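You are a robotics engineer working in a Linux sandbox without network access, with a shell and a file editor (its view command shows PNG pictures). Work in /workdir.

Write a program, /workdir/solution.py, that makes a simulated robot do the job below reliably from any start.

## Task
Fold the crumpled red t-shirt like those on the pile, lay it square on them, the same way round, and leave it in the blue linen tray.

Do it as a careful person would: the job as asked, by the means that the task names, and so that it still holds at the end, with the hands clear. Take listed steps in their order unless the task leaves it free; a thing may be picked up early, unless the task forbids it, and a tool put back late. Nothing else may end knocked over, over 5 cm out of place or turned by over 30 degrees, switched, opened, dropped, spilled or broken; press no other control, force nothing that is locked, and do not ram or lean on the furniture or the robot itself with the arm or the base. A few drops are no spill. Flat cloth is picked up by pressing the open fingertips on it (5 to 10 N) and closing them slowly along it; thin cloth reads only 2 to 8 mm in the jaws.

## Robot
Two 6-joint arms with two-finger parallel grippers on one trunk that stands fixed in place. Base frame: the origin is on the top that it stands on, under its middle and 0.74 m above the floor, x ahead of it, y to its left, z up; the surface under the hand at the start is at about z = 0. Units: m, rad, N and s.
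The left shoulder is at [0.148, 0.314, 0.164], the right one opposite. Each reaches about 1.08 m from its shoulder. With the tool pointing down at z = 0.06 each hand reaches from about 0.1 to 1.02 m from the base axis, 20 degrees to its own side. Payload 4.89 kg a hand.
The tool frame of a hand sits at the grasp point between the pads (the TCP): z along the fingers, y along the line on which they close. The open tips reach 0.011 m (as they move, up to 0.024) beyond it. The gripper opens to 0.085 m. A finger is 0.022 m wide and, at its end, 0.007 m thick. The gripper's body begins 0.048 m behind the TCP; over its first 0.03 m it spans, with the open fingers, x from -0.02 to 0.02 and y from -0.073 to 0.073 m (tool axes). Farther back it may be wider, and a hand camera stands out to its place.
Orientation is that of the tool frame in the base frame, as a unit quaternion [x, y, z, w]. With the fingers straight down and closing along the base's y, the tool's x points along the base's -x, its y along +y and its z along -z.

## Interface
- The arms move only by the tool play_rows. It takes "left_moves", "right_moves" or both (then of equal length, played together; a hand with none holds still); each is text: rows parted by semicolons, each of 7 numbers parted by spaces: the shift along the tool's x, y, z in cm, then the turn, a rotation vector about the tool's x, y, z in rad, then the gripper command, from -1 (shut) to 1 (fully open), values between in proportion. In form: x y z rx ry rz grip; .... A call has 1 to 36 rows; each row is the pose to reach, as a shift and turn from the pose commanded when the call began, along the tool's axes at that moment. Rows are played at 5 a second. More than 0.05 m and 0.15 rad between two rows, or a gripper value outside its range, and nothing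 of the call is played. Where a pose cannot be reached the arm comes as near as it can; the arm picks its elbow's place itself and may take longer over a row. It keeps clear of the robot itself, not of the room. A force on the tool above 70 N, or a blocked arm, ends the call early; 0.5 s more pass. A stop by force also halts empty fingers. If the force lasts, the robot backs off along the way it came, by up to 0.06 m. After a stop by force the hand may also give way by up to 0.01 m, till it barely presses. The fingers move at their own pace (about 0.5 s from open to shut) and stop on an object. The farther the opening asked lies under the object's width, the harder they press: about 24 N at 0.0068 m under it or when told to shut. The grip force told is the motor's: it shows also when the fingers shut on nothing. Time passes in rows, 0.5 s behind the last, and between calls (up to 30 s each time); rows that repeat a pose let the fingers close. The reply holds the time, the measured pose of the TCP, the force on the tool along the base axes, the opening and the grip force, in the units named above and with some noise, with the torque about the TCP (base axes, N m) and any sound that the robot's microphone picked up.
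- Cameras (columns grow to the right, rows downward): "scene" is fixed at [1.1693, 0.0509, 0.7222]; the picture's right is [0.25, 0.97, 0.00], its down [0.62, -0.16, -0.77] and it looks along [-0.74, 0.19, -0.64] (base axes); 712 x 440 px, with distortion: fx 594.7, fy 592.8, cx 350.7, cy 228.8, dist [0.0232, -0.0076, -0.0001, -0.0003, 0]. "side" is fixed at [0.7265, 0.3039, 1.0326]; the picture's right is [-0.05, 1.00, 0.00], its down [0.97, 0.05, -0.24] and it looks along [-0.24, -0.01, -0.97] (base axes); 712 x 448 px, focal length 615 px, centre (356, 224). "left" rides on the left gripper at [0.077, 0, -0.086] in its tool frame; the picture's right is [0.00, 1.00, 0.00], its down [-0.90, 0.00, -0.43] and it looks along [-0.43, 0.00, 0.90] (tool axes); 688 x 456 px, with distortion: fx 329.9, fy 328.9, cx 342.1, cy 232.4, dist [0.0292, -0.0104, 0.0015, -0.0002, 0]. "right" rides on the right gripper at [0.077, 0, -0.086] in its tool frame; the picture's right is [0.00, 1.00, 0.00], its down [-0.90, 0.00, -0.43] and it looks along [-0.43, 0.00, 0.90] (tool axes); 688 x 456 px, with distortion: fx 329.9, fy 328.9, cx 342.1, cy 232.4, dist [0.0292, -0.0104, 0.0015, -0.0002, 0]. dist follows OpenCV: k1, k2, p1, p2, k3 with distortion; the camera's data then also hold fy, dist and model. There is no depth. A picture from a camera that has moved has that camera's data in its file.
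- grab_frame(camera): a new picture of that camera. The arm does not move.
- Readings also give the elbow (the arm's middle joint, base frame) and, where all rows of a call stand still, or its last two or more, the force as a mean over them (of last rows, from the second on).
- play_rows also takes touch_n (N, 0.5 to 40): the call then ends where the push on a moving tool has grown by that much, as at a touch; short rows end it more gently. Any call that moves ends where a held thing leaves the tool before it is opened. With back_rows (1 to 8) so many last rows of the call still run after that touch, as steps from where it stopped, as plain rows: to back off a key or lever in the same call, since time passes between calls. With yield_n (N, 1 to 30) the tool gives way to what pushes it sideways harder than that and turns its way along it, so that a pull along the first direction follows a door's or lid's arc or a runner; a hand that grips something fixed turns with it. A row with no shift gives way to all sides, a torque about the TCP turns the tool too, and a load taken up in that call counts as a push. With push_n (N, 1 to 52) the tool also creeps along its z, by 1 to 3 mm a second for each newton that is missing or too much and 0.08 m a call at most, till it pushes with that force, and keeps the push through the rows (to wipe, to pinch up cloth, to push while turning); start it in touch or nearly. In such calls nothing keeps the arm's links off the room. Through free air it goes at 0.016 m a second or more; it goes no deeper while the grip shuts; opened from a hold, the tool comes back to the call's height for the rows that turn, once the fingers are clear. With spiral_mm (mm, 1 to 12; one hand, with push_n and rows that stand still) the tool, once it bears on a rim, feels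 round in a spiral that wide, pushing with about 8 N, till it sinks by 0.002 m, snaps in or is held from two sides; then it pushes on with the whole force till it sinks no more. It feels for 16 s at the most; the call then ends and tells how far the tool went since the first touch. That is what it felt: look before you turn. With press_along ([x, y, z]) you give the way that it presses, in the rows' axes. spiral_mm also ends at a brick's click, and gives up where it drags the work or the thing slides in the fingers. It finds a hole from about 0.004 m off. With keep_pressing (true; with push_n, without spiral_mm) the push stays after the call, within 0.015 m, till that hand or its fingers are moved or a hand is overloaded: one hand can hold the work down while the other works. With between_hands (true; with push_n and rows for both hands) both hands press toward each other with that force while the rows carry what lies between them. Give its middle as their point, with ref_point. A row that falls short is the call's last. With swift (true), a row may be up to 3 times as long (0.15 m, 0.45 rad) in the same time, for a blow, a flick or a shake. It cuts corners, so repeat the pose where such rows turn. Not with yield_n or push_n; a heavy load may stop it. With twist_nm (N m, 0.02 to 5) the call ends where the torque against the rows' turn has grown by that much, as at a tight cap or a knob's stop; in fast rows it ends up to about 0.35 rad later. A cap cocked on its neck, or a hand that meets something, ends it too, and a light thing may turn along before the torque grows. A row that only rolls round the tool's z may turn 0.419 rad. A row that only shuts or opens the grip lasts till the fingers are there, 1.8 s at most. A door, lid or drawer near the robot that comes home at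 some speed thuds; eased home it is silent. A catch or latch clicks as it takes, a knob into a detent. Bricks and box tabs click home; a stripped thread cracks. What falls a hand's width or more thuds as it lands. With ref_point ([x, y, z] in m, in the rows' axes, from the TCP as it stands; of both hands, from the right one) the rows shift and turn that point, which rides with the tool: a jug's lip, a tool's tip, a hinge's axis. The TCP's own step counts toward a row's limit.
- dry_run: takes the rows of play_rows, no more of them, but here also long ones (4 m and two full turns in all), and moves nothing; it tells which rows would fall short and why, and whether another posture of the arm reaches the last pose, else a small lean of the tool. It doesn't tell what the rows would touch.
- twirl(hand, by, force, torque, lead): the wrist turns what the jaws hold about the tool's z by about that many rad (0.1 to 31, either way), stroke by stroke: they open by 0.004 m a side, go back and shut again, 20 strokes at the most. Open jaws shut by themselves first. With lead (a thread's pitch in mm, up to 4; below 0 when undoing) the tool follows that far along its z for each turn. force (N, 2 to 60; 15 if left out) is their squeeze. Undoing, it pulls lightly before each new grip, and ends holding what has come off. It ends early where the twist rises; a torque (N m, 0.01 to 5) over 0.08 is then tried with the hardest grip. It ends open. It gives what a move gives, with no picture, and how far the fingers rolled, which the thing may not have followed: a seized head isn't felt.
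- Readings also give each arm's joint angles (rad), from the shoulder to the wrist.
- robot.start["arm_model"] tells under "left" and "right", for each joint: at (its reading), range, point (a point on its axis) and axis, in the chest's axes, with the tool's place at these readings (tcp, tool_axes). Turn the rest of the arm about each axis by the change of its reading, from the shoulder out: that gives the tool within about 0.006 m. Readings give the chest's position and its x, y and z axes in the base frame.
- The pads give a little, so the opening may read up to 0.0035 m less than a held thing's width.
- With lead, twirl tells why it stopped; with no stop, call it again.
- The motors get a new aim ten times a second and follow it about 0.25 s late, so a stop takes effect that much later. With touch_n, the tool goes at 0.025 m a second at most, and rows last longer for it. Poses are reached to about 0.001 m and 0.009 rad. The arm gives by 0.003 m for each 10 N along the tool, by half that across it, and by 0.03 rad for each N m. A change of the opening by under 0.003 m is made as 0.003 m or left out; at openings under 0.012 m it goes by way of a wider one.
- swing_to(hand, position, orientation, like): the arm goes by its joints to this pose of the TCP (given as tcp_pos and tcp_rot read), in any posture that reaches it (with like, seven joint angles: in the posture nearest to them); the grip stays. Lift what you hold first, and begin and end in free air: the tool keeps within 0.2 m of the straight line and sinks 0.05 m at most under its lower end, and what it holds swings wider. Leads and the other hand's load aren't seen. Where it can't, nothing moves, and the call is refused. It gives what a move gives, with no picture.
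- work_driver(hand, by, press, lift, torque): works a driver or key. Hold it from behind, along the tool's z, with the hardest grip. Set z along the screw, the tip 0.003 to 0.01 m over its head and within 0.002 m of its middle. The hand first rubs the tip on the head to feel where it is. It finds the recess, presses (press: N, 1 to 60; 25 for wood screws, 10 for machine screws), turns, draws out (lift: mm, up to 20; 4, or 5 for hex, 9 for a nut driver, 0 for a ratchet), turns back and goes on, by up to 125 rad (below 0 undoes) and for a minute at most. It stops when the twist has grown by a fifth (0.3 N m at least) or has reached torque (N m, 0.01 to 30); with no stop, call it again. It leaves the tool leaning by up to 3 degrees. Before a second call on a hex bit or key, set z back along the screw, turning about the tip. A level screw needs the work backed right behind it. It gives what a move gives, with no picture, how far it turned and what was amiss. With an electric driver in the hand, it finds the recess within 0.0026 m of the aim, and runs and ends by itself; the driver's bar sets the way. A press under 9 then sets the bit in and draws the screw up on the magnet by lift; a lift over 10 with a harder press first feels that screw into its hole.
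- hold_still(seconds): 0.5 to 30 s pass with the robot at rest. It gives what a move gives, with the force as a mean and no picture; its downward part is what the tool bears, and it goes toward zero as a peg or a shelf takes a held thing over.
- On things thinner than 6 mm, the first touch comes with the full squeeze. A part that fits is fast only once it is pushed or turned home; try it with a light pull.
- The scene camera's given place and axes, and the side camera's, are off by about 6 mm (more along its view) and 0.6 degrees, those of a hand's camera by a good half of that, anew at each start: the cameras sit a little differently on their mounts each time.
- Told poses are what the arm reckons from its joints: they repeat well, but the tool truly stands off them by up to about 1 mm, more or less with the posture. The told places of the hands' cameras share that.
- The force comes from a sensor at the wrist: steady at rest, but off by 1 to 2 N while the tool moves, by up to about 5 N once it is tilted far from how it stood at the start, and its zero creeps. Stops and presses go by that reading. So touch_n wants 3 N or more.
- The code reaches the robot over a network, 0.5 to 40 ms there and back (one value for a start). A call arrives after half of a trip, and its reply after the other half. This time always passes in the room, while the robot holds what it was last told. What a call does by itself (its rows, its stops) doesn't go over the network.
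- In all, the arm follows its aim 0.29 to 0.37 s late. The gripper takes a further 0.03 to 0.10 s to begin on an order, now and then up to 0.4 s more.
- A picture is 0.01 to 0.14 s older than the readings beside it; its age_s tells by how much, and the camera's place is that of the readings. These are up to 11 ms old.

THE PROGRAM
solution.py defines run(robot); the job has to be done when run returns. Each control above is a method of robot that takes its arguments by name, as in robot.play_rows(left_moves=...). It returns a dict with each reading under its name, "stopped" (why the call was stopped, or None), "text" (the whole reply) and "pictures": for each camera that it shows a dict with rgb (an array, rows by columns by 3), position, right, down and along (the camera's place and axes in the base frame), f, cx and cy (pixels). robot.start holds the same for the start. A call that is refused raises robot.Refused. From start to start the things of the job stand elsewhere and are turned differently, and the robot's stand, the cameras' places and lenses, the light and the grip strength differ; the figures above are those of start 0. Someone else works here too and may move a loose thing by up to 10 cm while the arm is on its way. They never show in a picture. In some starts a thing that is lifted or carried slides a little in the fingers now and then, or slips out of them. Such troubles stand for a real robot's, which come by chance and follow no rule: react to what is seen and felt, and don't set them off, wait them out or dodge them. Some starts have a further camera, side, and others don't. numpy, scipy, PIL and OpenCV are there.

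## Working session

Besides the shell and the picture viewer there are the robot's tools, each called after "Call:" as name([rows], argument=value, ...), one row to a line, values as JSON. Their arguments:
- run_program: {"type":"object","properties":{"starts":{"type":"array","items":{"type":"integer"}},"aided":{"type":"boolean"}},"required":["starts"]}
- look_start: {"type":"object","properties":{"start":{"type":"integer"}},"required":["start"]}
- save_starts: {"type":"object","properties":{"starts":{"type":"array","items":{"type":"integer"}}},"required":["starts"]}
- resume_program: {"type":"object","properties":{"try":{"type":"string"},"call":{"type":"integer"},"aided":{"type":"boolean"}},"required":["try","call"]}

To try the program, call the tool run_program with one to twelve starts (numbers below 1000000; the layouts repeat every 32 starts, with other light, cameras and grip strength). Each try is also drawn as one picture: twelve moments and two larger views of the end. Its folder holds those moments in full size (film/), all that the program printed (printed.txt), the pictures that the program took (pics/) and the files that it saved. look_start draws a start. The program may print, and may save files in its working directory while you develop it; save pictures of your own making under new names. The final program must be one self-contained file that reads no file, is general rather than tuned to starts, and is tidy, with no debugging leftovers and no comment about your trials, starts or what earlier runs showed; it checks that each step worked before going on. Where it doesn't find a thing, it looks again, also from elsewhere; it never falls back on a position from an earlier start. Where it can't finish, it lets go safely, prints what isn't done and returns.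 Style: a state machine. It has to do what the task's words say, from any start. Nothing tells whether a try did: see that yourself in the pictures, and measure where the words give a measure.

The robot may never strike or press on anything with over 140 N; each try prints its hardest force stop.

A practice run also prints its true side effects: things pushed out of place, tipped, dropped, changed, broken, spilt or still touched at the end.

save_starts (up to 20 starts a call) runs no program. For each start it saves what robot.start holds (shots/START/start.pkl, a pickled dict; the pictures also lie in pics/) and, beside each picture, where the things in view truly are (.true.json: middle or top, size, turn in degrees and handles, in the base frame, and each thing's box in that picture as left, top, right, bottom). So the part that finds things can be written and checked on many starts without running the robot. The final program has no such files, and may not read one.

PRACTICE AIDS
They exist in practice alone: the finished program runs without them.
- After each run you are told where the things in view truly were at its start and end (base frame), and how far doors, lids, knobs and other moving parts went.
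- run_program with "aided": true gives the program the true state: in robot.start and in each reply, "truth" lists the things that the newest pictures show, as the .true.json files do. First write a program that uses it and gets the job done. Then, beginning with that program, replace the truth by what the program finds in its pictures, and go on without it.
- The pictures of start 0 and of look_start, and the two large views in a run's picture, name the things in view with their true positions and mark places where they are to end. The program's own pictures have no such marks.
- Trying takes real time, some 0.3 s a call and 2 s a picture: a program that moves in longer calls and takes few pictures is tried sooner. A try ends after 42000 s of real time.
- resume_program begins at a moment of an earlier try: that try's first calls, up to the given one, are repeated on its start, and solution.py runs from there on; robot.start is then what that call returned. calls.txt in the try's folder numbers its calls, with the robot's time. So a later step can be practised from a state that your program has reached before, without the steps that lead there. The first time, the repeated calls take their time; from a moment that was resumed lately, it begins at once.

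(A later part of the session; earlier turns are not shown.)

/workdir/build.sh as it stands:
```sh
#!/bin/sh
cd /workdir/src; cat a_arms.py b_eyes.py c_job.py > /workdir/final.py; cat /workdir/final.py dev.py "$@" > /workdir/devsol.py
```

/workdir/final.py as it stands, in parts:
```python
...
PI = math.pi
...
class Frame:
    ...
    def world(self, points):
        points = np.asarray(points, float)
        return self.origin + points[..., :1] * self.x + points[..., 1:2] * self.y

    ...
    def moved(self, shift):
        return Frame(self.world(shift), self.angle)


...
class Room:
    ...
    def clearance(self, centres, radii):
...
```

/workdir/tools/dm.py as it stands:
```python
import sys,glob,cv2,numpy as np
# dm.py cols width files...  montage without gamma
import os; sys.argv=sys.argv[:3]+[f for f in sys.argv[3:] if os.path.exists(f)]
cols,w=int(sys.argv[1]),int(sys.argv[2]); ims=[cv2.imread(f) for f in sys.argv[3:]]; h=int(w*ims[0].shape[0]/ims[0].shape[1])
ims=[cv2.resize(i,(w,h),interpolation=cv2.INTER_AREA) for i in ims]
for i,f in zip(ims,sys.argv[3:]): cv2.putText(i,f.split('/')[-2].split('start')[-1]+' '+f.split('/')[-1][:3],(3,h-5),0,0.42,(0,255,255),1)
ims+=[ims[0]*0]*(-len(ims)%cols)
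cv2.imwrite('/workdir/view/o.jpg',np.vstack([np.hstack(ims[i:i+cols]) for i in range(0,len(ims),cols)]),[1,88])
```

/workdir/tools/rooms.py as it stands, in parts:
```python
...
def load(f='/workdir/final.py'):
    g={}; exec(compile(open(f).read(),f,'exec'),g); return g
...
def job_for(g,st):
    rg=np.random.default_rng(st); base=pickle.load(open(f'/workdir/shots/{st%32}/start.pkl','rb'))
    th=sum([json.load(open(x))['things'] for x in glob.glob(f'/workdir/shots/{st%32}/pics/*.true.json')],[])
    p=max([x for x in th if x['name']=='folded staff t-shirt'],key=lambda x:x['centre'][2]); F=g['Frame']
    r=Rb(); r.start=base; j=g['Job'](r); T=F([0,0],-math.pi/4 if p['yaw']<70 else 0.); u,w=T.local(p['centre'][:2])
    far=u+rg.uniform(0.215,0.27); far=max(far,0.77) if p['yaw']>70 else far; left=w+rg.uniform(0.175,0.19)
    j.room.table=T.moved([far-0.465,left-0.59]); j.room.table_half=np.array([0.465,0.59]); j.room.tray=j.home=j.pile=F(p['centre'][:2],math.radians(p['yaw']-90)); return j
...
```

View /workdir/view/o.jpg

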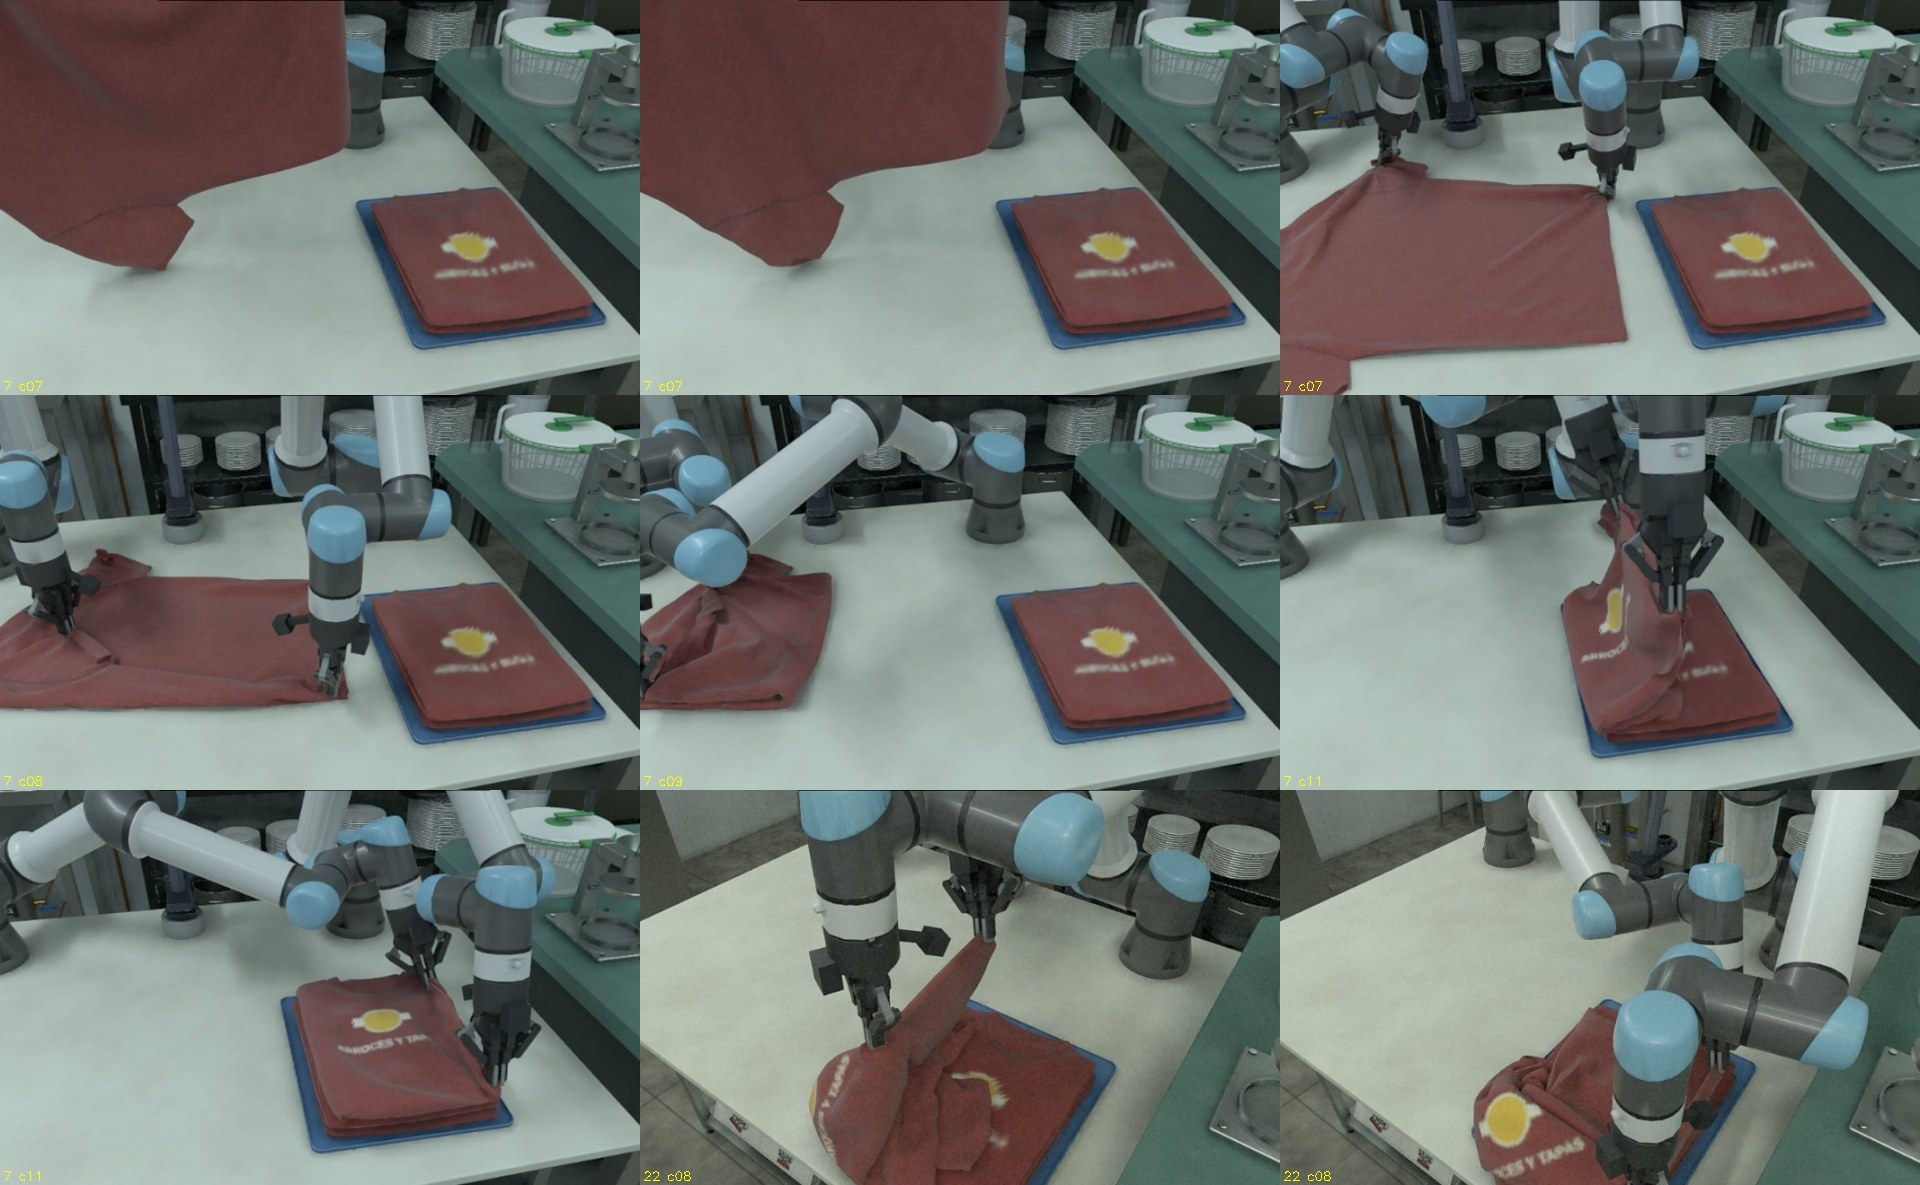

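```bash
cd /workdir; cat tools/rooms.py | head -40; cat tools/tips.py | head -30; ls runs/008_start{0,1,22}/d*; grep -h "truth" runs/008_start7/log.txt | cut -c1-220
```

```text
import pickle,json,glob,math,numpy as np,cv2,sys
def load(f='/workdir/final.py'):
    g={}; exec(compile(open(f).read(),f,'exec'),g); return g
class Rb:
    class Refused(Exception): pass
def job_for(g,st):
    rg=np.random.default_rng(st); base=pickle.load(open(f'/workdir/shots/{st%32}/start.pkl','rb'))
    th=sum([json.load(open(x))['things'] for x in glob.glob(f'/workdir/shots/{st%32}/pics/*.true.json')],[])
    p=max([x for x in th if x['name']=='folded staff t-shirt'],key=lambda x:x['centre'][2]); F=g['Frame']
    r=Rb(); r.start=base; j=g['Job'](r); T=F([0,0],-math.pi/4 if p['yaw']<70 else 0.); u,w=T.local(p['centre'][:2])
    far=u+rg.uniform(0.215,0.27); far=max(far,0.77) if p['yaw']>70 else far; left=w+rg.uniform(0.175,0.19)
    j.room.table=T.moved([far-0.465,left-0.59]); j.room.table_half=np.array([0.465,0.59]); j.room.tray=j.home=j.pile=F(p['centre'][:2],math.radians(p['yaw']-90)); return j
def px(p): p=np.asarray(p); return np.stack([(0.85-p[...,1])*220,(0.95-p[...,0])*220],-1).round().astype(np.int32)
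def draw(g,j,tag=''):
    im=np.full((270,350,3),90,np.uint8); r=j.room
    cv2.fillPoly(im,[px(r.table.world(g['box'](r.table_half)))],(230,230,230)); cv2.fillPoly(im,[px(r.tray.world(g['box'](g['TRAY_HALF'])))],(200,120,60))
    for c,rad in(((0,0),.05),((.06,.42),.075),((.06,-.42),.075)): cv2.circle(im,tuple(map(int,px(c))),int(rad*220),(0,0,0),-1)
    cv2.putText(im,tag,(3,14),0,0.45,(0,255,255),1); return im
def show(ims,cols=4):
    ims=ims+[ims[0]*0]*(-len(ims)%cols); cv2.imwrite('/workdir/view/o.jpg',np.vstack([np.hstack(ims[i:i+cols]) for i in range(0,len(ims),cols)]))
import sys,json; sys.path.insert(0,'/workdir/tools'); from replay import *
import glob,cv2
g=load(); ims=[]
def views(d,idx,job):
    V=[]
    for i in idx:
        f=glob.glob(f'{d}/pics/{i:03d}_*.png')[0]; p=json.load(open(f[:-3]+'json')); p['rgb']=cv2.imread(f)[:,:,::-1]; h=f.split('_')[-1][:-4]
        M=np.array([p['right'],p['down'],p['along']]).T; CAM=np.array([[0,1,0],[-0.9027,0,-0.4303],[-0.4303,0,0.9027]]).T; Rm=R.from_matrix(M@CAM.T)
        rep=dict(job.arms.reply); rep[h+'_tcp_rot']=Rm.as_quat(); rep[h+'_tcp_pos']=np.array(p['position'])-Rm.apply([0.077,0,-0.086]); job.arms.read(rep); V.append((p,h))
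    return [g['View'](p,h,job.arms) for p,h in V]
if __name__=='__main__':
  for st in (22,1,0,13):
    d=f'/workdir/runs/007_start{st}'; job,r,S=restore(g,d+'/s008_pull_out.pkl',st); c=g['Cloth'](views(d,(11,12),job),job.room)
    print(st,[np.round(t,3).tolist() for t,w in c.tips()[:3]],np.round(c.grasp_near(*c.tips()[0],0.01),3))
runs/008_start0/d01_pile.jpg
runs/008_start0/d02_table.jpg
runs/008_start0/d03_pull_out.jpg
runs/008_start0/d04_take_far_end.jpg
runs/008_start0/d05_pull_out.jpg
runs/008_start0/d06_pull_out.jpg
runs/008_start0/d07_take_far_end.jpg
runs/008_start0/d08_spread.jpg
runs/008_start0/d09_spread.jpg
runs/008_start0/d10_spread.jpg
runs/008_start0/d11_end.jpg
runs/008_start1/d01_pile.jpg
runs/008_start1/d02_table.jpg
runs/008_start1/d03_pull_out.jpg
runs/008_start1/d04_take_far_end.jpg
runs/008_start1/d05_take_far_end.jpg
runs/008_start1/d06_spread.jpg
runs/008_start1/d07_fold_side.jpg
runs/008_start1/d08_fold_across.jpg
runs/008_start1/d09_end.jpg
runs/008_start22/d01_pile.jpg
runs/008_start22/d02_table.jpg
runs/008_start22/d03_pull_out.jpg
runs/008_start22/d04_take_far_end.jpg
runs/008_start22/d05_spread.jpg
runs/008_start22/d06_spread.jpg
runs/008_start22/d07_fold_side.jpg
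runs/008_start22/d08_fold_across.jpg
runs/008_start22/d09_pile.jpg
runs/008_start22/d10_drape.jpg
runs/008_start22/d11_check.jpg
    7s t=  2.0 #2     truth open 0.14 neck [0.518, 0.147, 0.002] own [[0.757, 0.069, 0.002], [0.681, 0.102, 0.002], [0.657, 0.192, 0.001], [0.704, -0.003, 0.001]] top 0.112
  617s t= 31.7 #20     truth open 0.26 neck [0.38, 0.041, 0.008] own [[0.872, 0.227, 0.263], [0.624, 0.057, 0.042], [0.353, -0.06, 0.003], [0.486, 0.104, 0.029]] top 0.283
 1619s t= 60.4 #32     truth open 0.44 neck [0.41, -0.416, 0.002] own [[0.283, 0.275, 0.013], [0.625, -0.001, 0.002], [0.388, -0.505, 0.014], [0.592, -0.089, 0.002]] top 0.037
 2284s t= 80.5 #42     truth open 0.22 neck [0.869, 0.205, 0.094] own [[0.308, 0.036, 0.002], [0.491, 0.065, 0.046], [0.872, 0.233, 0.273], [0.623, 0.166, 0.001]] top 0.291
 3103s t=104.5 #54     truth open 0.52 neck [0.476, 0.176, 0.002] own [[0.317, -0.506, 0.002], [0.594, -0.216, 0.014], [0.314, 0.262, 0.021], [0.684, -0.129, 0.004]] top 0.04
 4274s t=136.5 #66     truth open 0.82 neck [0.327, 0.114, 0.002] own [[0.472, -0.457, 0.013], [0.729, -0.343, 0.002], [0.589, 0.169, 0.001], [0.051, -0.104, 0.016]] top 0.042
 5499s t=168.7 #78     truth open 0.89 neck [0.381, -0.365, 0.002] own [[0.293, 0.301, 0.013], [0.687, 0.228, 0.002], [0.745, -0.317, 0.001], [0.09, -0.189, 0.032]] top 0.037
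 5968s t=187.9 #86     truth open 0.71 neck [0.399, -0.372, 0.002] own [[0.29, 0.298, 0.013], [0.616, 0.224, 0.011], [0.354, -0.234, 0.026], [0.097, -0.193, 0.03]] top 0.036
 6548s t=205.4 #94     truth open 0.41 neck [0.4, -0.368, 0.002] own [[0.191, -0.199, 0.028], [0.514, -0.297, 0.032], [0.35, -0.228, 0.019], [0.096, -0.189, 0.03]] top 0.049
 7459s t=251.5 #116     truth open 0.31 neck [0.365, 0.364, 0.045] own [[0.5, 0.363, 0.056], [0.45, 0.496, 0.037], [0.491, 0.286, 0.055], [0.473, 0.401, 0.047]] top 0.084
 7646s t=267.1 #125     truth open 0.31 neck [0.37, 0.511, 0.045] own [[0.506, 0.508, 0.056], [0.456, 0.642, 0.037], [0.496, 0.431, 0.055], [0.479, 0.546, 0.047]] top 0.084
```

```bash
cd /workdir; cat > tools/enh.py <<'E'
import sys,cv2,numpy as np
# enh.py cols size files... : crop to the loose red cloth, stretch contrast
cols,S=int(sys.argv[1]),int(sys.argv[2]); out=[]
for f in sys.argv[3:]:
    im=cv2.imread(f); b,g,r=[im[...,i].astype(float) for i in range(3)]
    m=((r-(g+b)/2)>30).astype(np.uint8); m[:22]=0
    m=cv2.morphologyEx(m,cv2.MORPH_OPEN,np.ones((5,5)))
    n,l,st,_=cv2.connectedComponentsWithStats(m); k=1+st[1:,4].argmax(); x,y,w,h=st[k,:4]; s=max(w,h)+24
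    c=cv2.getRectSubPix(im,(int(s),int(s)),(float(x+w/2),float(y+h/2))); med=np.median(r[l==k])
    v=np.clip((c[...,2].astype(float)-med)*4+150,0,255).astype(np.uint8); v=cv2.cvtColor(v,cv2.COLOR_GRAY2BGR)
    gr=(c[...,1]>200)&(c[...,2]<120); v[gr]=(0,255,0)
    v=cv2.resize(v,(S,S),interpolation=cv2.INTER_CUBIC); cv2.putText(v,f.split('start')[-1],(4,16),0,0.55,(0,0,255),2); out.append(v)
out+=[out[0]*0]*(-len(out)%cols)
cv2.imwrite('/workdir/view/o.jpg',np.vstack([np.hstack(out[i:i+cols]) for i in range(0,len(out),cols)]),[1,88])
E
rm -f view/o.jpg; python3 tools/enh.py 3 620 runs/008_start{22,1,7}/d*fold_side.jpg runs/008_start{22,1,7}/d*fold_across.jpg
```

```text
(no output)
```

View /workdir/view/o.jpg

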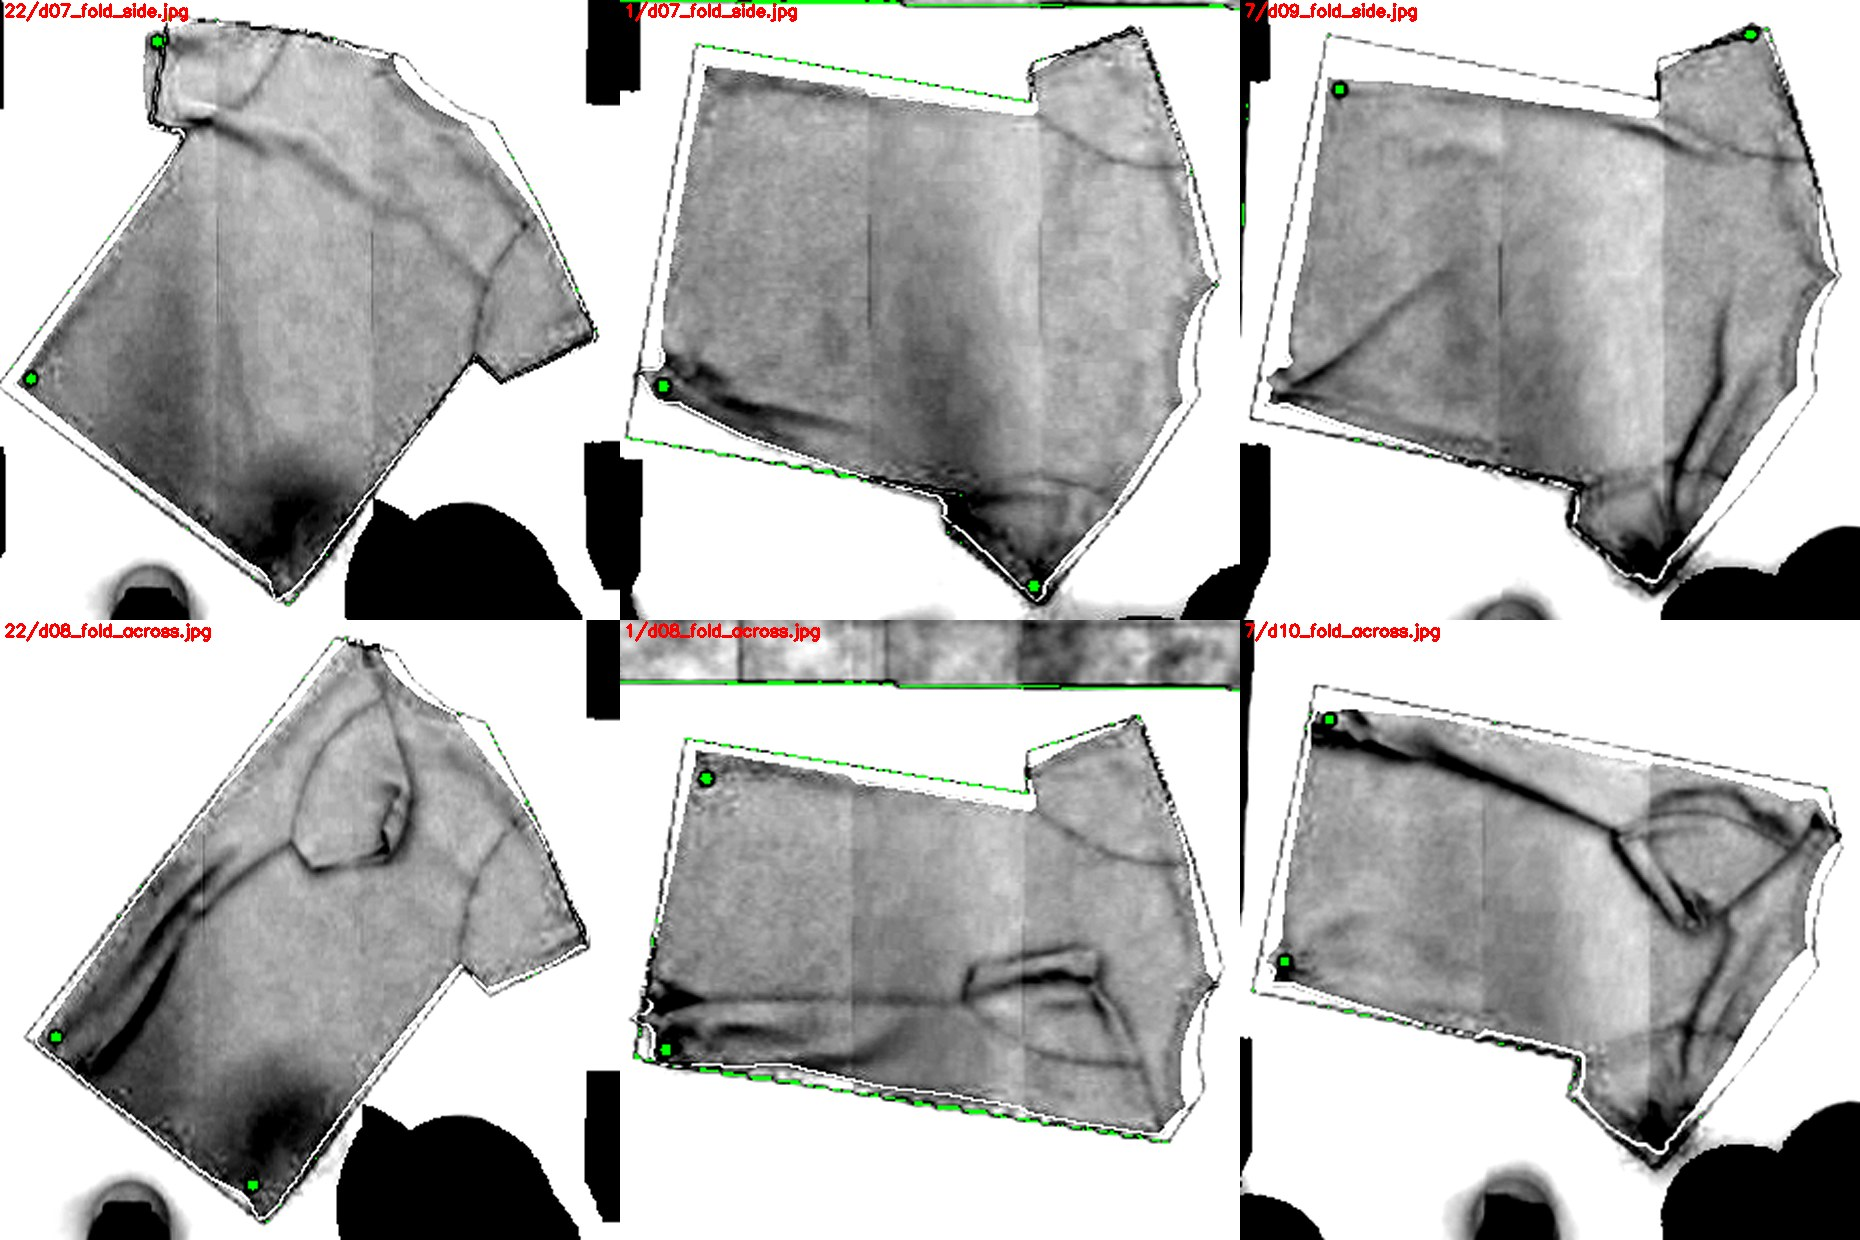

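```bash
cd /workdir; ./build.sh; cat > tools/reach2.py <<'E'
import sys; sys.path.insert(0,'/workdir/tools'); from rooms import *
g=load(); F=g['Frame']; PI=math.pi
for st in range(32):
    j=job_for(g,st); p=j.pile; res=[]
    for shift in [(0,0),(0,-0.045),(-0.04,-0.04),(0,-0.1),(-0.1,-0.1),(0,-0.2),(-0.15,-0.2)]:
        q=p.moved(shift); j.room.tray=q; out=[]
        for name,leans in (('any',g['ANY_LEAN']),('up',np.array([[0,0.]])),('back',None)):
            ok=True
            for h,y in (('left',0.125),('right',-0.125)):
                best=-9
                for yaw in (q.angle+PI/2,q.angle-PI/2,q.angle,q.angle+PI):
                    L=leans if leans is not None else np.array([0.6*g['unit'](q.angle+PI-yaw)])
                    P=np.c_[np.tile([*q.world([0.175,y]),0.06,yaw],(len(L),1)),L,np.zeros(len(L))]
                    s,lw=g['arm_shape'](h,P); gap=j.room.clearance(s[:,g['MOVING']],g['RADII'][g['MOVING']]).min(1)
                    best=max(best,np.minimum(lw.min(1),gap/0.015).max())
                ok&=best>0
            out.append(name[0] if ok else '-')
        res.append(''.join(out))
    print(st,np.round(p.origin,2),round(math.degrees(p.angle)),res,'cams',np.round(j.room.cameras,2).tolist())
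E
python3 tools/reach2.py
```

```text
0 [0.55 0.48] -3 ['a--', 'a--', 'a--', 'a--', 'au-', 'au-', 'aub'] cams [[1.17, 0.05, 0.72], [0.73, 0.3, 1.03]]
1 [0.58 0.54] 1 ['a--', 'a--', 'a--', 'a--', 'a--', 'a--', 'au-'] cams [[0.8, -0.29, 0.74], [0.76, 0.6, 1.0]]
2 [0.56 0.48] 3 ['a--', 'a--', 'a--', 'a--', 'au-', 'a--', 'au-'] cams [[1.26, 0.22, 0.66], [0.76, 0.22, 1.38]]
3 [0.63 0.53] 3 ['---', '---', 'a--', 'a--', 'a--', 'a--', 'au-'] cams [[1.57, -0.09, 0.81], [0.92, 0.38, 1.0]]
4 [0.53 0.29] -40 ['au-', 'aub', 'aub', 'aub', 'aub', 'aub', 'aub'] cams [[0.35, 0.91, 0.68], [0.21, 0.06, 1.11]]
5 [0.58 0.43] -3 ['a--', 'a--', 'a--', 'a--', 'au-', 'au-', 'aub'] cams [[1.14, -0.15, 1.18], [0.25, 0.16, 0.99]]
6 [0.59 0.43] 2 ['a--', 'a--', 'a--', 'a--', 'au-', 'au-', 'au-'] cams [[0.86, -0.18, 0.86], [0.29, 0.27, 1.0]]
7 [0.55 0.48] -1 ['a--', 'a--', 'a--', 'a--', 'au-', 'au-', 'aub'] cams [[1.23, 0.05, 0.65], [0.77, 0.21, 1.02]]
8 [0.53 0.54] 1 ['a--', 'a--', 'a--', 'a--', 'a--', 'a--', 'au-'] cams [[1.21, 0.44, 0.72], [0.88, 0.29, 1.36]]
9 [0.57 0.34] -43 ['aub', 'aub', 'aub', 'aub', 'aub', 'aub', 'aub'] cams [[1.17, -0.1, 0.66], [0.35, 0.02, 1.11]]
10 [0.58 0.44] 1 ['a--', 'a--', 'a--', 'a--', 'au-', 'au-', 'aub'] cams [[0.96, -0.28, 0.72], [0.63, 0.17, 1.03]]
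11 [0.64 0.39] 3 ['a--', 'a--', 'a--', 'a--', 'au-', 'a--', 'au-'] cams [[1.05, -0.49, 1.06], [0.86, 0.28, 1.0]]
12 [0.58 0.48] 1 ['a--', 'a--', 'a--', 'a--', 'a--', 'a--', 'au-'] cams [[1.03, 0.49, 0.88], [0.46, 0.13, 1.02]]
13 [0.56 0.54] 1 ['a--', 'a--', 'a--', 'a--', 'a--', 'a--', 'au-'] cams [[0.93, -0.15, 0.79], [0.96, 0.49, 1.33]]
14 [0.62 0.44] 1 ['a--', 'a--', 'a--', 'a--', 'au-', 'a--', 'au-'] cams [[0.91, 0.69, 0.85], [0.29, 0.16, 0.98]]
15 [0.62 0.48] 1 ['a--', 'a--', 'a--', 'a--', 'a--', 'a--', 'au-'] cams [[0.98, -0.43, 1.07], [0.46, 0.22, 1.03]]
16 [0.56 0.48] 6 ['a--', 'a--', 'a--', 'a--', 'a--', 'a--', 'au-'] cams [[1.14, 0.69, 0.69], [0.81, 0.3, 1.01]]
17 [0.58 0.54] 2 ['a--', 'a--', 'a--', 'a--', 'a--', 'a--', 'au-'] cams [[0.88, -0.32, 0.65], [0.75, -0.07, 1.32]]
18 [0.57 0.53] 1 ['a--', 'a--', 'a--', 'a--', 'a--', 'a--', 'au-'] cams [[1.36, 0.39, 1.1], [0.65, 0.3, 1.05]]
19 [0.58 0.43] 0 ['a--', 'a--', 'a--', 'a--', 'au-', 'au-', 'aub'] cams [[1.12, 0.26, 0.82], [0.43, 0.18, 1.02]]
20 [0.62 0.48] 3 ['a--', 'a--', 'a--', 'a--', 'a--', 'a--', 'au-'] cams [[1.18, 0.12, 0.81], [0.92, 0.3, 1.36]]
21 [0.63 0.38] 3 ['a--', 'a--', 'a--', 'a--', 'au-', 'au-', 'au-'] cams [[1.14, -0.08, 0.76], [0.5, 0.33, 1.02]]
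22 [0.61 0.38] 3 ['a--', 'a--', 'a--', 'a--', 'au-', 'au-', 'aub'] cams [[1.1, 0.63, 0.72], [0.33, 0.2, 0.99]]
23 [0.53 0.3 ] -44 ['aub', 'aub', 'aub', 'aub', 'aub', 'aub', 'aub'] cams [[0.94, -0.35, 0.8], [0.19, -0.06, 1.09]]
24 [0.63 0.38] -3 ['a--', 'a--', 'a--', 'a--', 'au-', 'au-', 'aub'] cams [[1.08, -0.25, 0.75], [0.72, 0.33, 1.39]]
25 [0.6  0.54] 0 ['---', 'a--', 'a--', 'a--', 'a--', 'a--', 'au-'] cams [[1.31, 0.52, 0.64], [0.82, 0.53, 1.01]]
26 [0.63 0.53] 5 ['---', '---', 'a--', 'a--', 'a--', 'a--', 'au-'] cams [[1.01, -0.1, 0.82], [0.74, 0.47, 1.04]]
27 [0.6  0.44] 2 ['a--', 'a--', 'a--', 'a--', 'au-', 'a--', 'au-'] cams [[1.35, -0.02, 1.08], [0.58, 0.59, 0.98]]
28 [0.56 0.33] -41 ['aub', 'aub', 'aub', 'aub', 'aub', 'aub', 'aub'] cams [[0.84, -0.17, 0.92], [0.19, 0.18, 1.09]]
29 [0.53 0.29] -48 ['aub', 'aub', 'aub', 'aub', 'aub', 'aub', 'aub'] cams [[0.99, -0.37, 1.22], [0.2, -0.01, 1.09]]
30 [0.59 0.48] 0 ['a--', 'a--', 'a--', 'a--', 'a--', 'a--', 'au-'] cams [[1.17, 0.61, 0.73], [0.6, 0.22, 1.04]]
31 [0.63 0.49] 1 ['a--', 'a--', 'a--', 'a--', 'a--', 'a--', 'au-'] cams [[1.1, -0.05, 0.8], [0.98, 0.33, 1.34]]
```

```bash
cd /workdir; rm -f view/o.jpg; python3 tools/dm.py 5 384 runs/008_start22/d0[3-7]*.jpg runs/008_start1/d0[3-7]*.jpg runs/008_start0/d0[3-9]*.jpg runs/008_start0/d1*.jpg runs/008_start7/d0[3-5]*.jpg; for s in 22 1 0; do grep -E "truth|doubled|shortfall|match|touch_n" runs/008_start$s/log.txt | cut -c7-200 | head -24; echo; done
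```

```text
 t=  2.0 #2     truth open 0.14 neck [0.519, -0.018, 0.002] own [[0.769, -0.045, 0.002], [0.688, -0.029, 0.002], [0.646, 0.054, 0.001], [0.732, -0.127, 0.001]] top 0.112
 t= 33.3 #20     truth open 0.25 neck [0.427, -0.082, 0.031] own [[0.895, 0.129, 0.268], [0.601, 0.063, 0.028], [0.338, -0.06, 0.004], [0.533, -0.002, 0.018]] top 0.291
 t= 47.6 #26   play touch_n | [0.475, 0.389, 0.641] F[-0.5, -2.2, -1.7] g0.0041 | [0.476, -0.392, 0.642] F[-0.2, 3.2, 0.2] g0.0041 STOP stopped in row 8 (left hand): the force on the tool change
 t= 60.4 #32     truth open 0.52 neck [0.522, -0.435, 0.002] own [[0.256, 0.201, 0.002], [0.588, -0.06, 0.002], [0.37, -0.576, 0.01], [0.67, -0.085, 0.003]] top 0.032
 t= 60.4 #33   doubled iou 0.854
 t= 78.7 #38   play touch_n | [0.472, 0.292, 0.668] F[0.7, -4.7, -1.3] g0.0036 | [0.472, -0.29, 0.669] F[-0.7, 4.1, 0.6] g0.0036 STOP stopped in row 7 (right hand): the force on the tool changed
 t= 89.8 #44     truth open 0.9 neck [0.657, -0.337, 0.002] own [[0.022, -0.162, 0.011], [0.264, 0.168, 0.002], [0.726, -0.031, 0.001], [0.381, -0.575, 0.012]] top 0.032
 t= 89.8 #45   match (0.133,0.009,324.3) iou 0.892
 t= 89.8 #45   shortfall 0.057
 t=104.8 #50   play touch_n | [0.475, 0.282, 0.667] F[0.0, -2.8, -1.3] g0.0041 | [0.477, -0.281, 0.668] F[-0.3, 3.1, 0.5] g0.0036 STOP stopped in row 6 (left hand): the force on the tool changed
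 t=116.3 #56     truth open 0.95 neck [0.672, -0.366, 0.002] own [[0.006, -0.168, 0.009], [0.291, 0.184, 0.002], [0.757, -0.023, 0.001], [0.377, -0.586, 0.011]] top 0.023
 t=116.3 #57   match (0.145,0.011,323.1) iou 0.929
 t=116.3 #57   shortfall 0.025
 t=139.5 #64     truth open 0.74 neck [0.678, -0.36, 0.002] own [[0.003, -0.17, 0.008], [0.2, 0.059, 0.015], [0.515, -0.334, 0.017], [0.377, -0.579, 0.011]] top 0.027
 t=139.5 #65   match (0.146,0.022,322.2) iou 0.950
 t=161.0 #72     truth open 0.42 neck [0.675, -0.359, 0.002] own [[0.471, -0.488, 0.03], [0.651, -0.293, 0.01], [0.512, -0.328, 0.015], [0.37, -0.57, 0.011]] top 0.041
 t=161.0 #73   match (0.147,0.033,321.4) iou 0.943
 t=169.3 #77   play touch_n | [0.623, 0.558, 0.016] F[-0.6, 0.1, 0.0] g0.0852 | [0.406, -0.42, 0.444] F[-0.3, 0.0, -1.5] g0.0852
 t=196.3 #89     truth open 0.29 neck [0.68, 0.228, 0.065] own [[0.506, 0.261, 0.045], [0.496, 0.4, 0.058], [0.8, 0.224, 0.04], [0.618, 0.341, 0.044]] top 0.129
 t=203.1 #93   play touch_n | [0.609, 0.146, 0.014] F[0.0, 0.4, -0.1] g0.0852 | [0.399, -0.42, 0.446] F[-0.2, 0.1, -0.3] g0.0848
 t=206.9 #96     truth open 0.29 neck [0.679, 0.268, 0.065] own [[0.506, 0.306, 0.045], [0.501, 0.445, 0.058], [0.8, 0.261, 0.039], [0.62, 0.382, 0.044]] top 0.128

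 t=  2.0 #2     truth open 0.14 neck [0.451, 0.063, 0.002] own [[0.695, 0.002, 0.002], [0.617, 0.029, 0.002], [0.587, 0.117, 0.001], [0.648, -0.074, 0.001]] top 0.112
 t= 31.9 #20     truth open 0.19 neck [0.641, 0.179, 0.008] own [[0.827, 0.318, 0.26], [0.666, 0.177, 0.02], [0.402, 0.12, 0.003], [0.832, 0.291, 0.172]] top 0.283
 t= 57.1 #32     truth open 0.27 neck [0.707, -0.269, 0.029] own [[0.354, -0.015, 0.002], [0.533, -0.288, 0.004], [0.774, -0.444, 0.266], [0.373, -0.136, 0.013]] top 0.286
 t= 74.2 #38   play touch_n | [0.476, 0.395, 0.64] F[0.3, -4.1, -0.6] g0.0043 | [0.472, -0.396, 0.639] F[0.3, 3.2, 0.0] g0.0043 STOP stopped in row 8 (right hand): the force on the tool changed 
 t= 86.7 #44     truth open 0.52 neck [0.547, -0.34, 0.002] own [[0.31, 0.297, 0.013], [0.602, -0.049, 0.01], [0.332, -0.459, 0.025], [0.72, 0.0, 0.001]] top 0.046
 t= 86.7 #45   doubled iou 0.811
 t=105.4 #50   play touch_n | [0.477, 0.289, 0.668] F[-0.1, -4.4, -0.5] g0.0029 | [0.475, -0.291, 0.668] F[0.7, 3.9, -0.5] g0.0043 STOP stopped in row 8 (left hand): the force on the tool change
 t=119.0 #56     truth open 0.91 neck [0.401, -0.329, 0.002] own [[0.359, 0.34, 0.028], [0.73, 0.261, 0.002], [0.771, -0.28, 0.001], [0.087, -0.146, 0.021]] top 0.033
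 t=119.0 #57   match (0.522,0.305,260.0) iou 0.907
 t=119.0 #57   shortfall 0.018
 t=142.4 #64     truth open 0.72 neck [0.386, -0.332, 0.002] own [[0.407, 0.333, 0.031], [0.727, 0.259, 0.002], [0.757, -0.286, 0.001], [0.491, -0.22, 0.027]] top 0.043
 t=142.4 #65   match (0.506,0.301,260.9) iou 0.916
 t=157.7 #72     truth open 0.4 neck [0.393, -0.326, 0.002] own [[0.33, -0.191, 0.062], [0.65, -0.248, 0.016], [0.759, -0.271, 0.001], [0.496, -0.21, 0.019]] top 0.062
 t=157.7 #73   match (0.502,0.310,261.3) iou 0.915
 t=166.0 #77   play touch_n | [0.601, 0.712, 0.025] F[0.0, -1.2, 0.0] g0.0851 | [0.406, -0.419, 0.445] F[0.0, 0.2, -0.2] g0.0848 STOP stopped in row 4 (left hand): the force on the tool changed 
 t=174.6 #82   play touch_n | [0.601, 0.712, 0.025] F[-0.2, -1.0, 0.7] g0.0851 | [0.407, -0.42, 0.445] F[-0.1, 0.2, -0.5] g0.0848 STOP stopped in row 4 (left hand): the force on the tool changed
 t=183.4 #87   play touch_n | [0.6, 0.711, 0.024] F[0.2, -0.4, 0.3] g0.0851 | [0.406, -0.42, 0.445] F[-0.4, 0.0, 0.1] g0.0848 STOP stopped in row 4 (left hand): the force on the tool changed by 
 t=192.9 #92   play touch_n | [0.601, 0.713, 0.025] F[0.3, -0.1, 0.1] g0.0851 | [0.406, -0.42, 0.445] F[-0.1, 0.0, 0.2] g0.0848 STOP stopped in row 4 (left hand): the force on the tool changed b
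 t=202.4 #97   play touch_n | [0.6, 0.712, 0.025] F[0.2, -1.1, 0.8] g0.0851 | [0.406, -0.42, 0.444] F[-0.2, 0.0, -0.2] g0.0848 STOP stopped in row 4 (left hand): the force on the tool changed by

 t=  2.1 #2     truth open 0.14 neck [0.439, 0.011, 0.002] own [[0.689, -0.015, 0.002], [0.608, 0.001, 0.002], [0.565, 0.084, 0.001], [0.653, -0.097, 0.001]] top 0.112
 t= 28.7 #20     truth open 0.26 neck [0.387, 0.062, 0.014] own [[0.875, 0.231, 0.27], [0.594, 0.107, 0.027], [0.353, -0.044, 0.003], [0.525, 0.063, 0.034]] top 0.289
 t= 42.6 #26   play touch_n | [0.472, 0.388, 0.639] F[-0.3, -3.9, -0.2] g0.0038 | [0.473, -0.392, 0.64] F[-1.3, 2.9, -0.3] g0.0046 STOP stopped in row 8 (left hand): the force on the tool change
 t= 54.3 #32     truth open 0.37 neck [0.429, -0.371, 0.002] own [[0.332, 0.289, 0.003], [0.487, -0.032, 0.002], [0.331, -0.488, 0.001], [0.632, -0.051, 0.002]] top 0.042
 t= 54.3 #33   doubled iou 0.582
 t= 73.8 #45     truth open 0.23 neck [0.465, -0.005, 0.002] own [[0.872, 0.235, 0.271], [0.638, 0.202, 0.014], [0.319, -0.064, 0.001], [0.568, 0.164, 0.014]] top 0.297
 t= 89.9 #51   play touch_n | [0.48, 0.403, 0.642] F[0.5, -3.2, 0.1] g0.0035 | [0.482, -0.41, 0.642] F[-0.1, 3.3, -0.4] g0.0038
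 t=103.1 #57     truth open 0.65 neck [0.592, -0.117, 0.002] own [[0.008, 0.173, 0.01], [0.375, 0.074, 0.001], [0.47, -0.462, 0.004], [0.465, 0.236, 0.001]] top 0.027
 t=103.1 #58   match (-0.061,-0.117,2.0) iou 0.639
 t=103.1 #58   doubled iou 0.889
 t=125.5 #63   play touch_n | [0.474, 0.282, 0.668] F[-0.1, -3.8, -0.2] g0.0046 | [0.474, -0.284, 0.668] F[-0.9, 2.3, 0.1] g0.0032 STOP stopped in row 8 (left hand): the force on the tool change
 t=138.6 #69     truth open 0.91 neck [0.4, -0.359, 0.002] own [[0.277, 0.301, 0.008], [0.718, 0.218, 0.002], [0.765, -0.314, 0.001], [0.087, -0.186, 0.019]] top 0.033
 t=138.6 #70   match (0.519,0.282,259.0) iou 0.895
 t=138.6 #70   shortfall 0.046
 t=151.1 #76   match (0.519,0.283,259.1) iou 0.888
 t=151.1 #76   shortfall 0.045
 t=169.4 #81   play touch_n | [0.48, 0.271, 0.668] F[-0.6, -3.9, -0.3] g0.0035 | [0.47, -0.262, 0.669] F[-0.9, 2.1, 0.1] g0.0038 STOP stopped in row 5 (right hand): the force on the tool changed
 t=182.1 #87     truth open 0.86 neck [0.403, -0.337, 0.002] own [[0.308, 0.311, 0.013], [0.739, 0.169, 0.002], [0.757, -0.242, 0.003], [0.075, -0.194, 0.014]] top 0.033
 t=182.1 #88   match (0.509,0.284,258.3) iou 0.827
```

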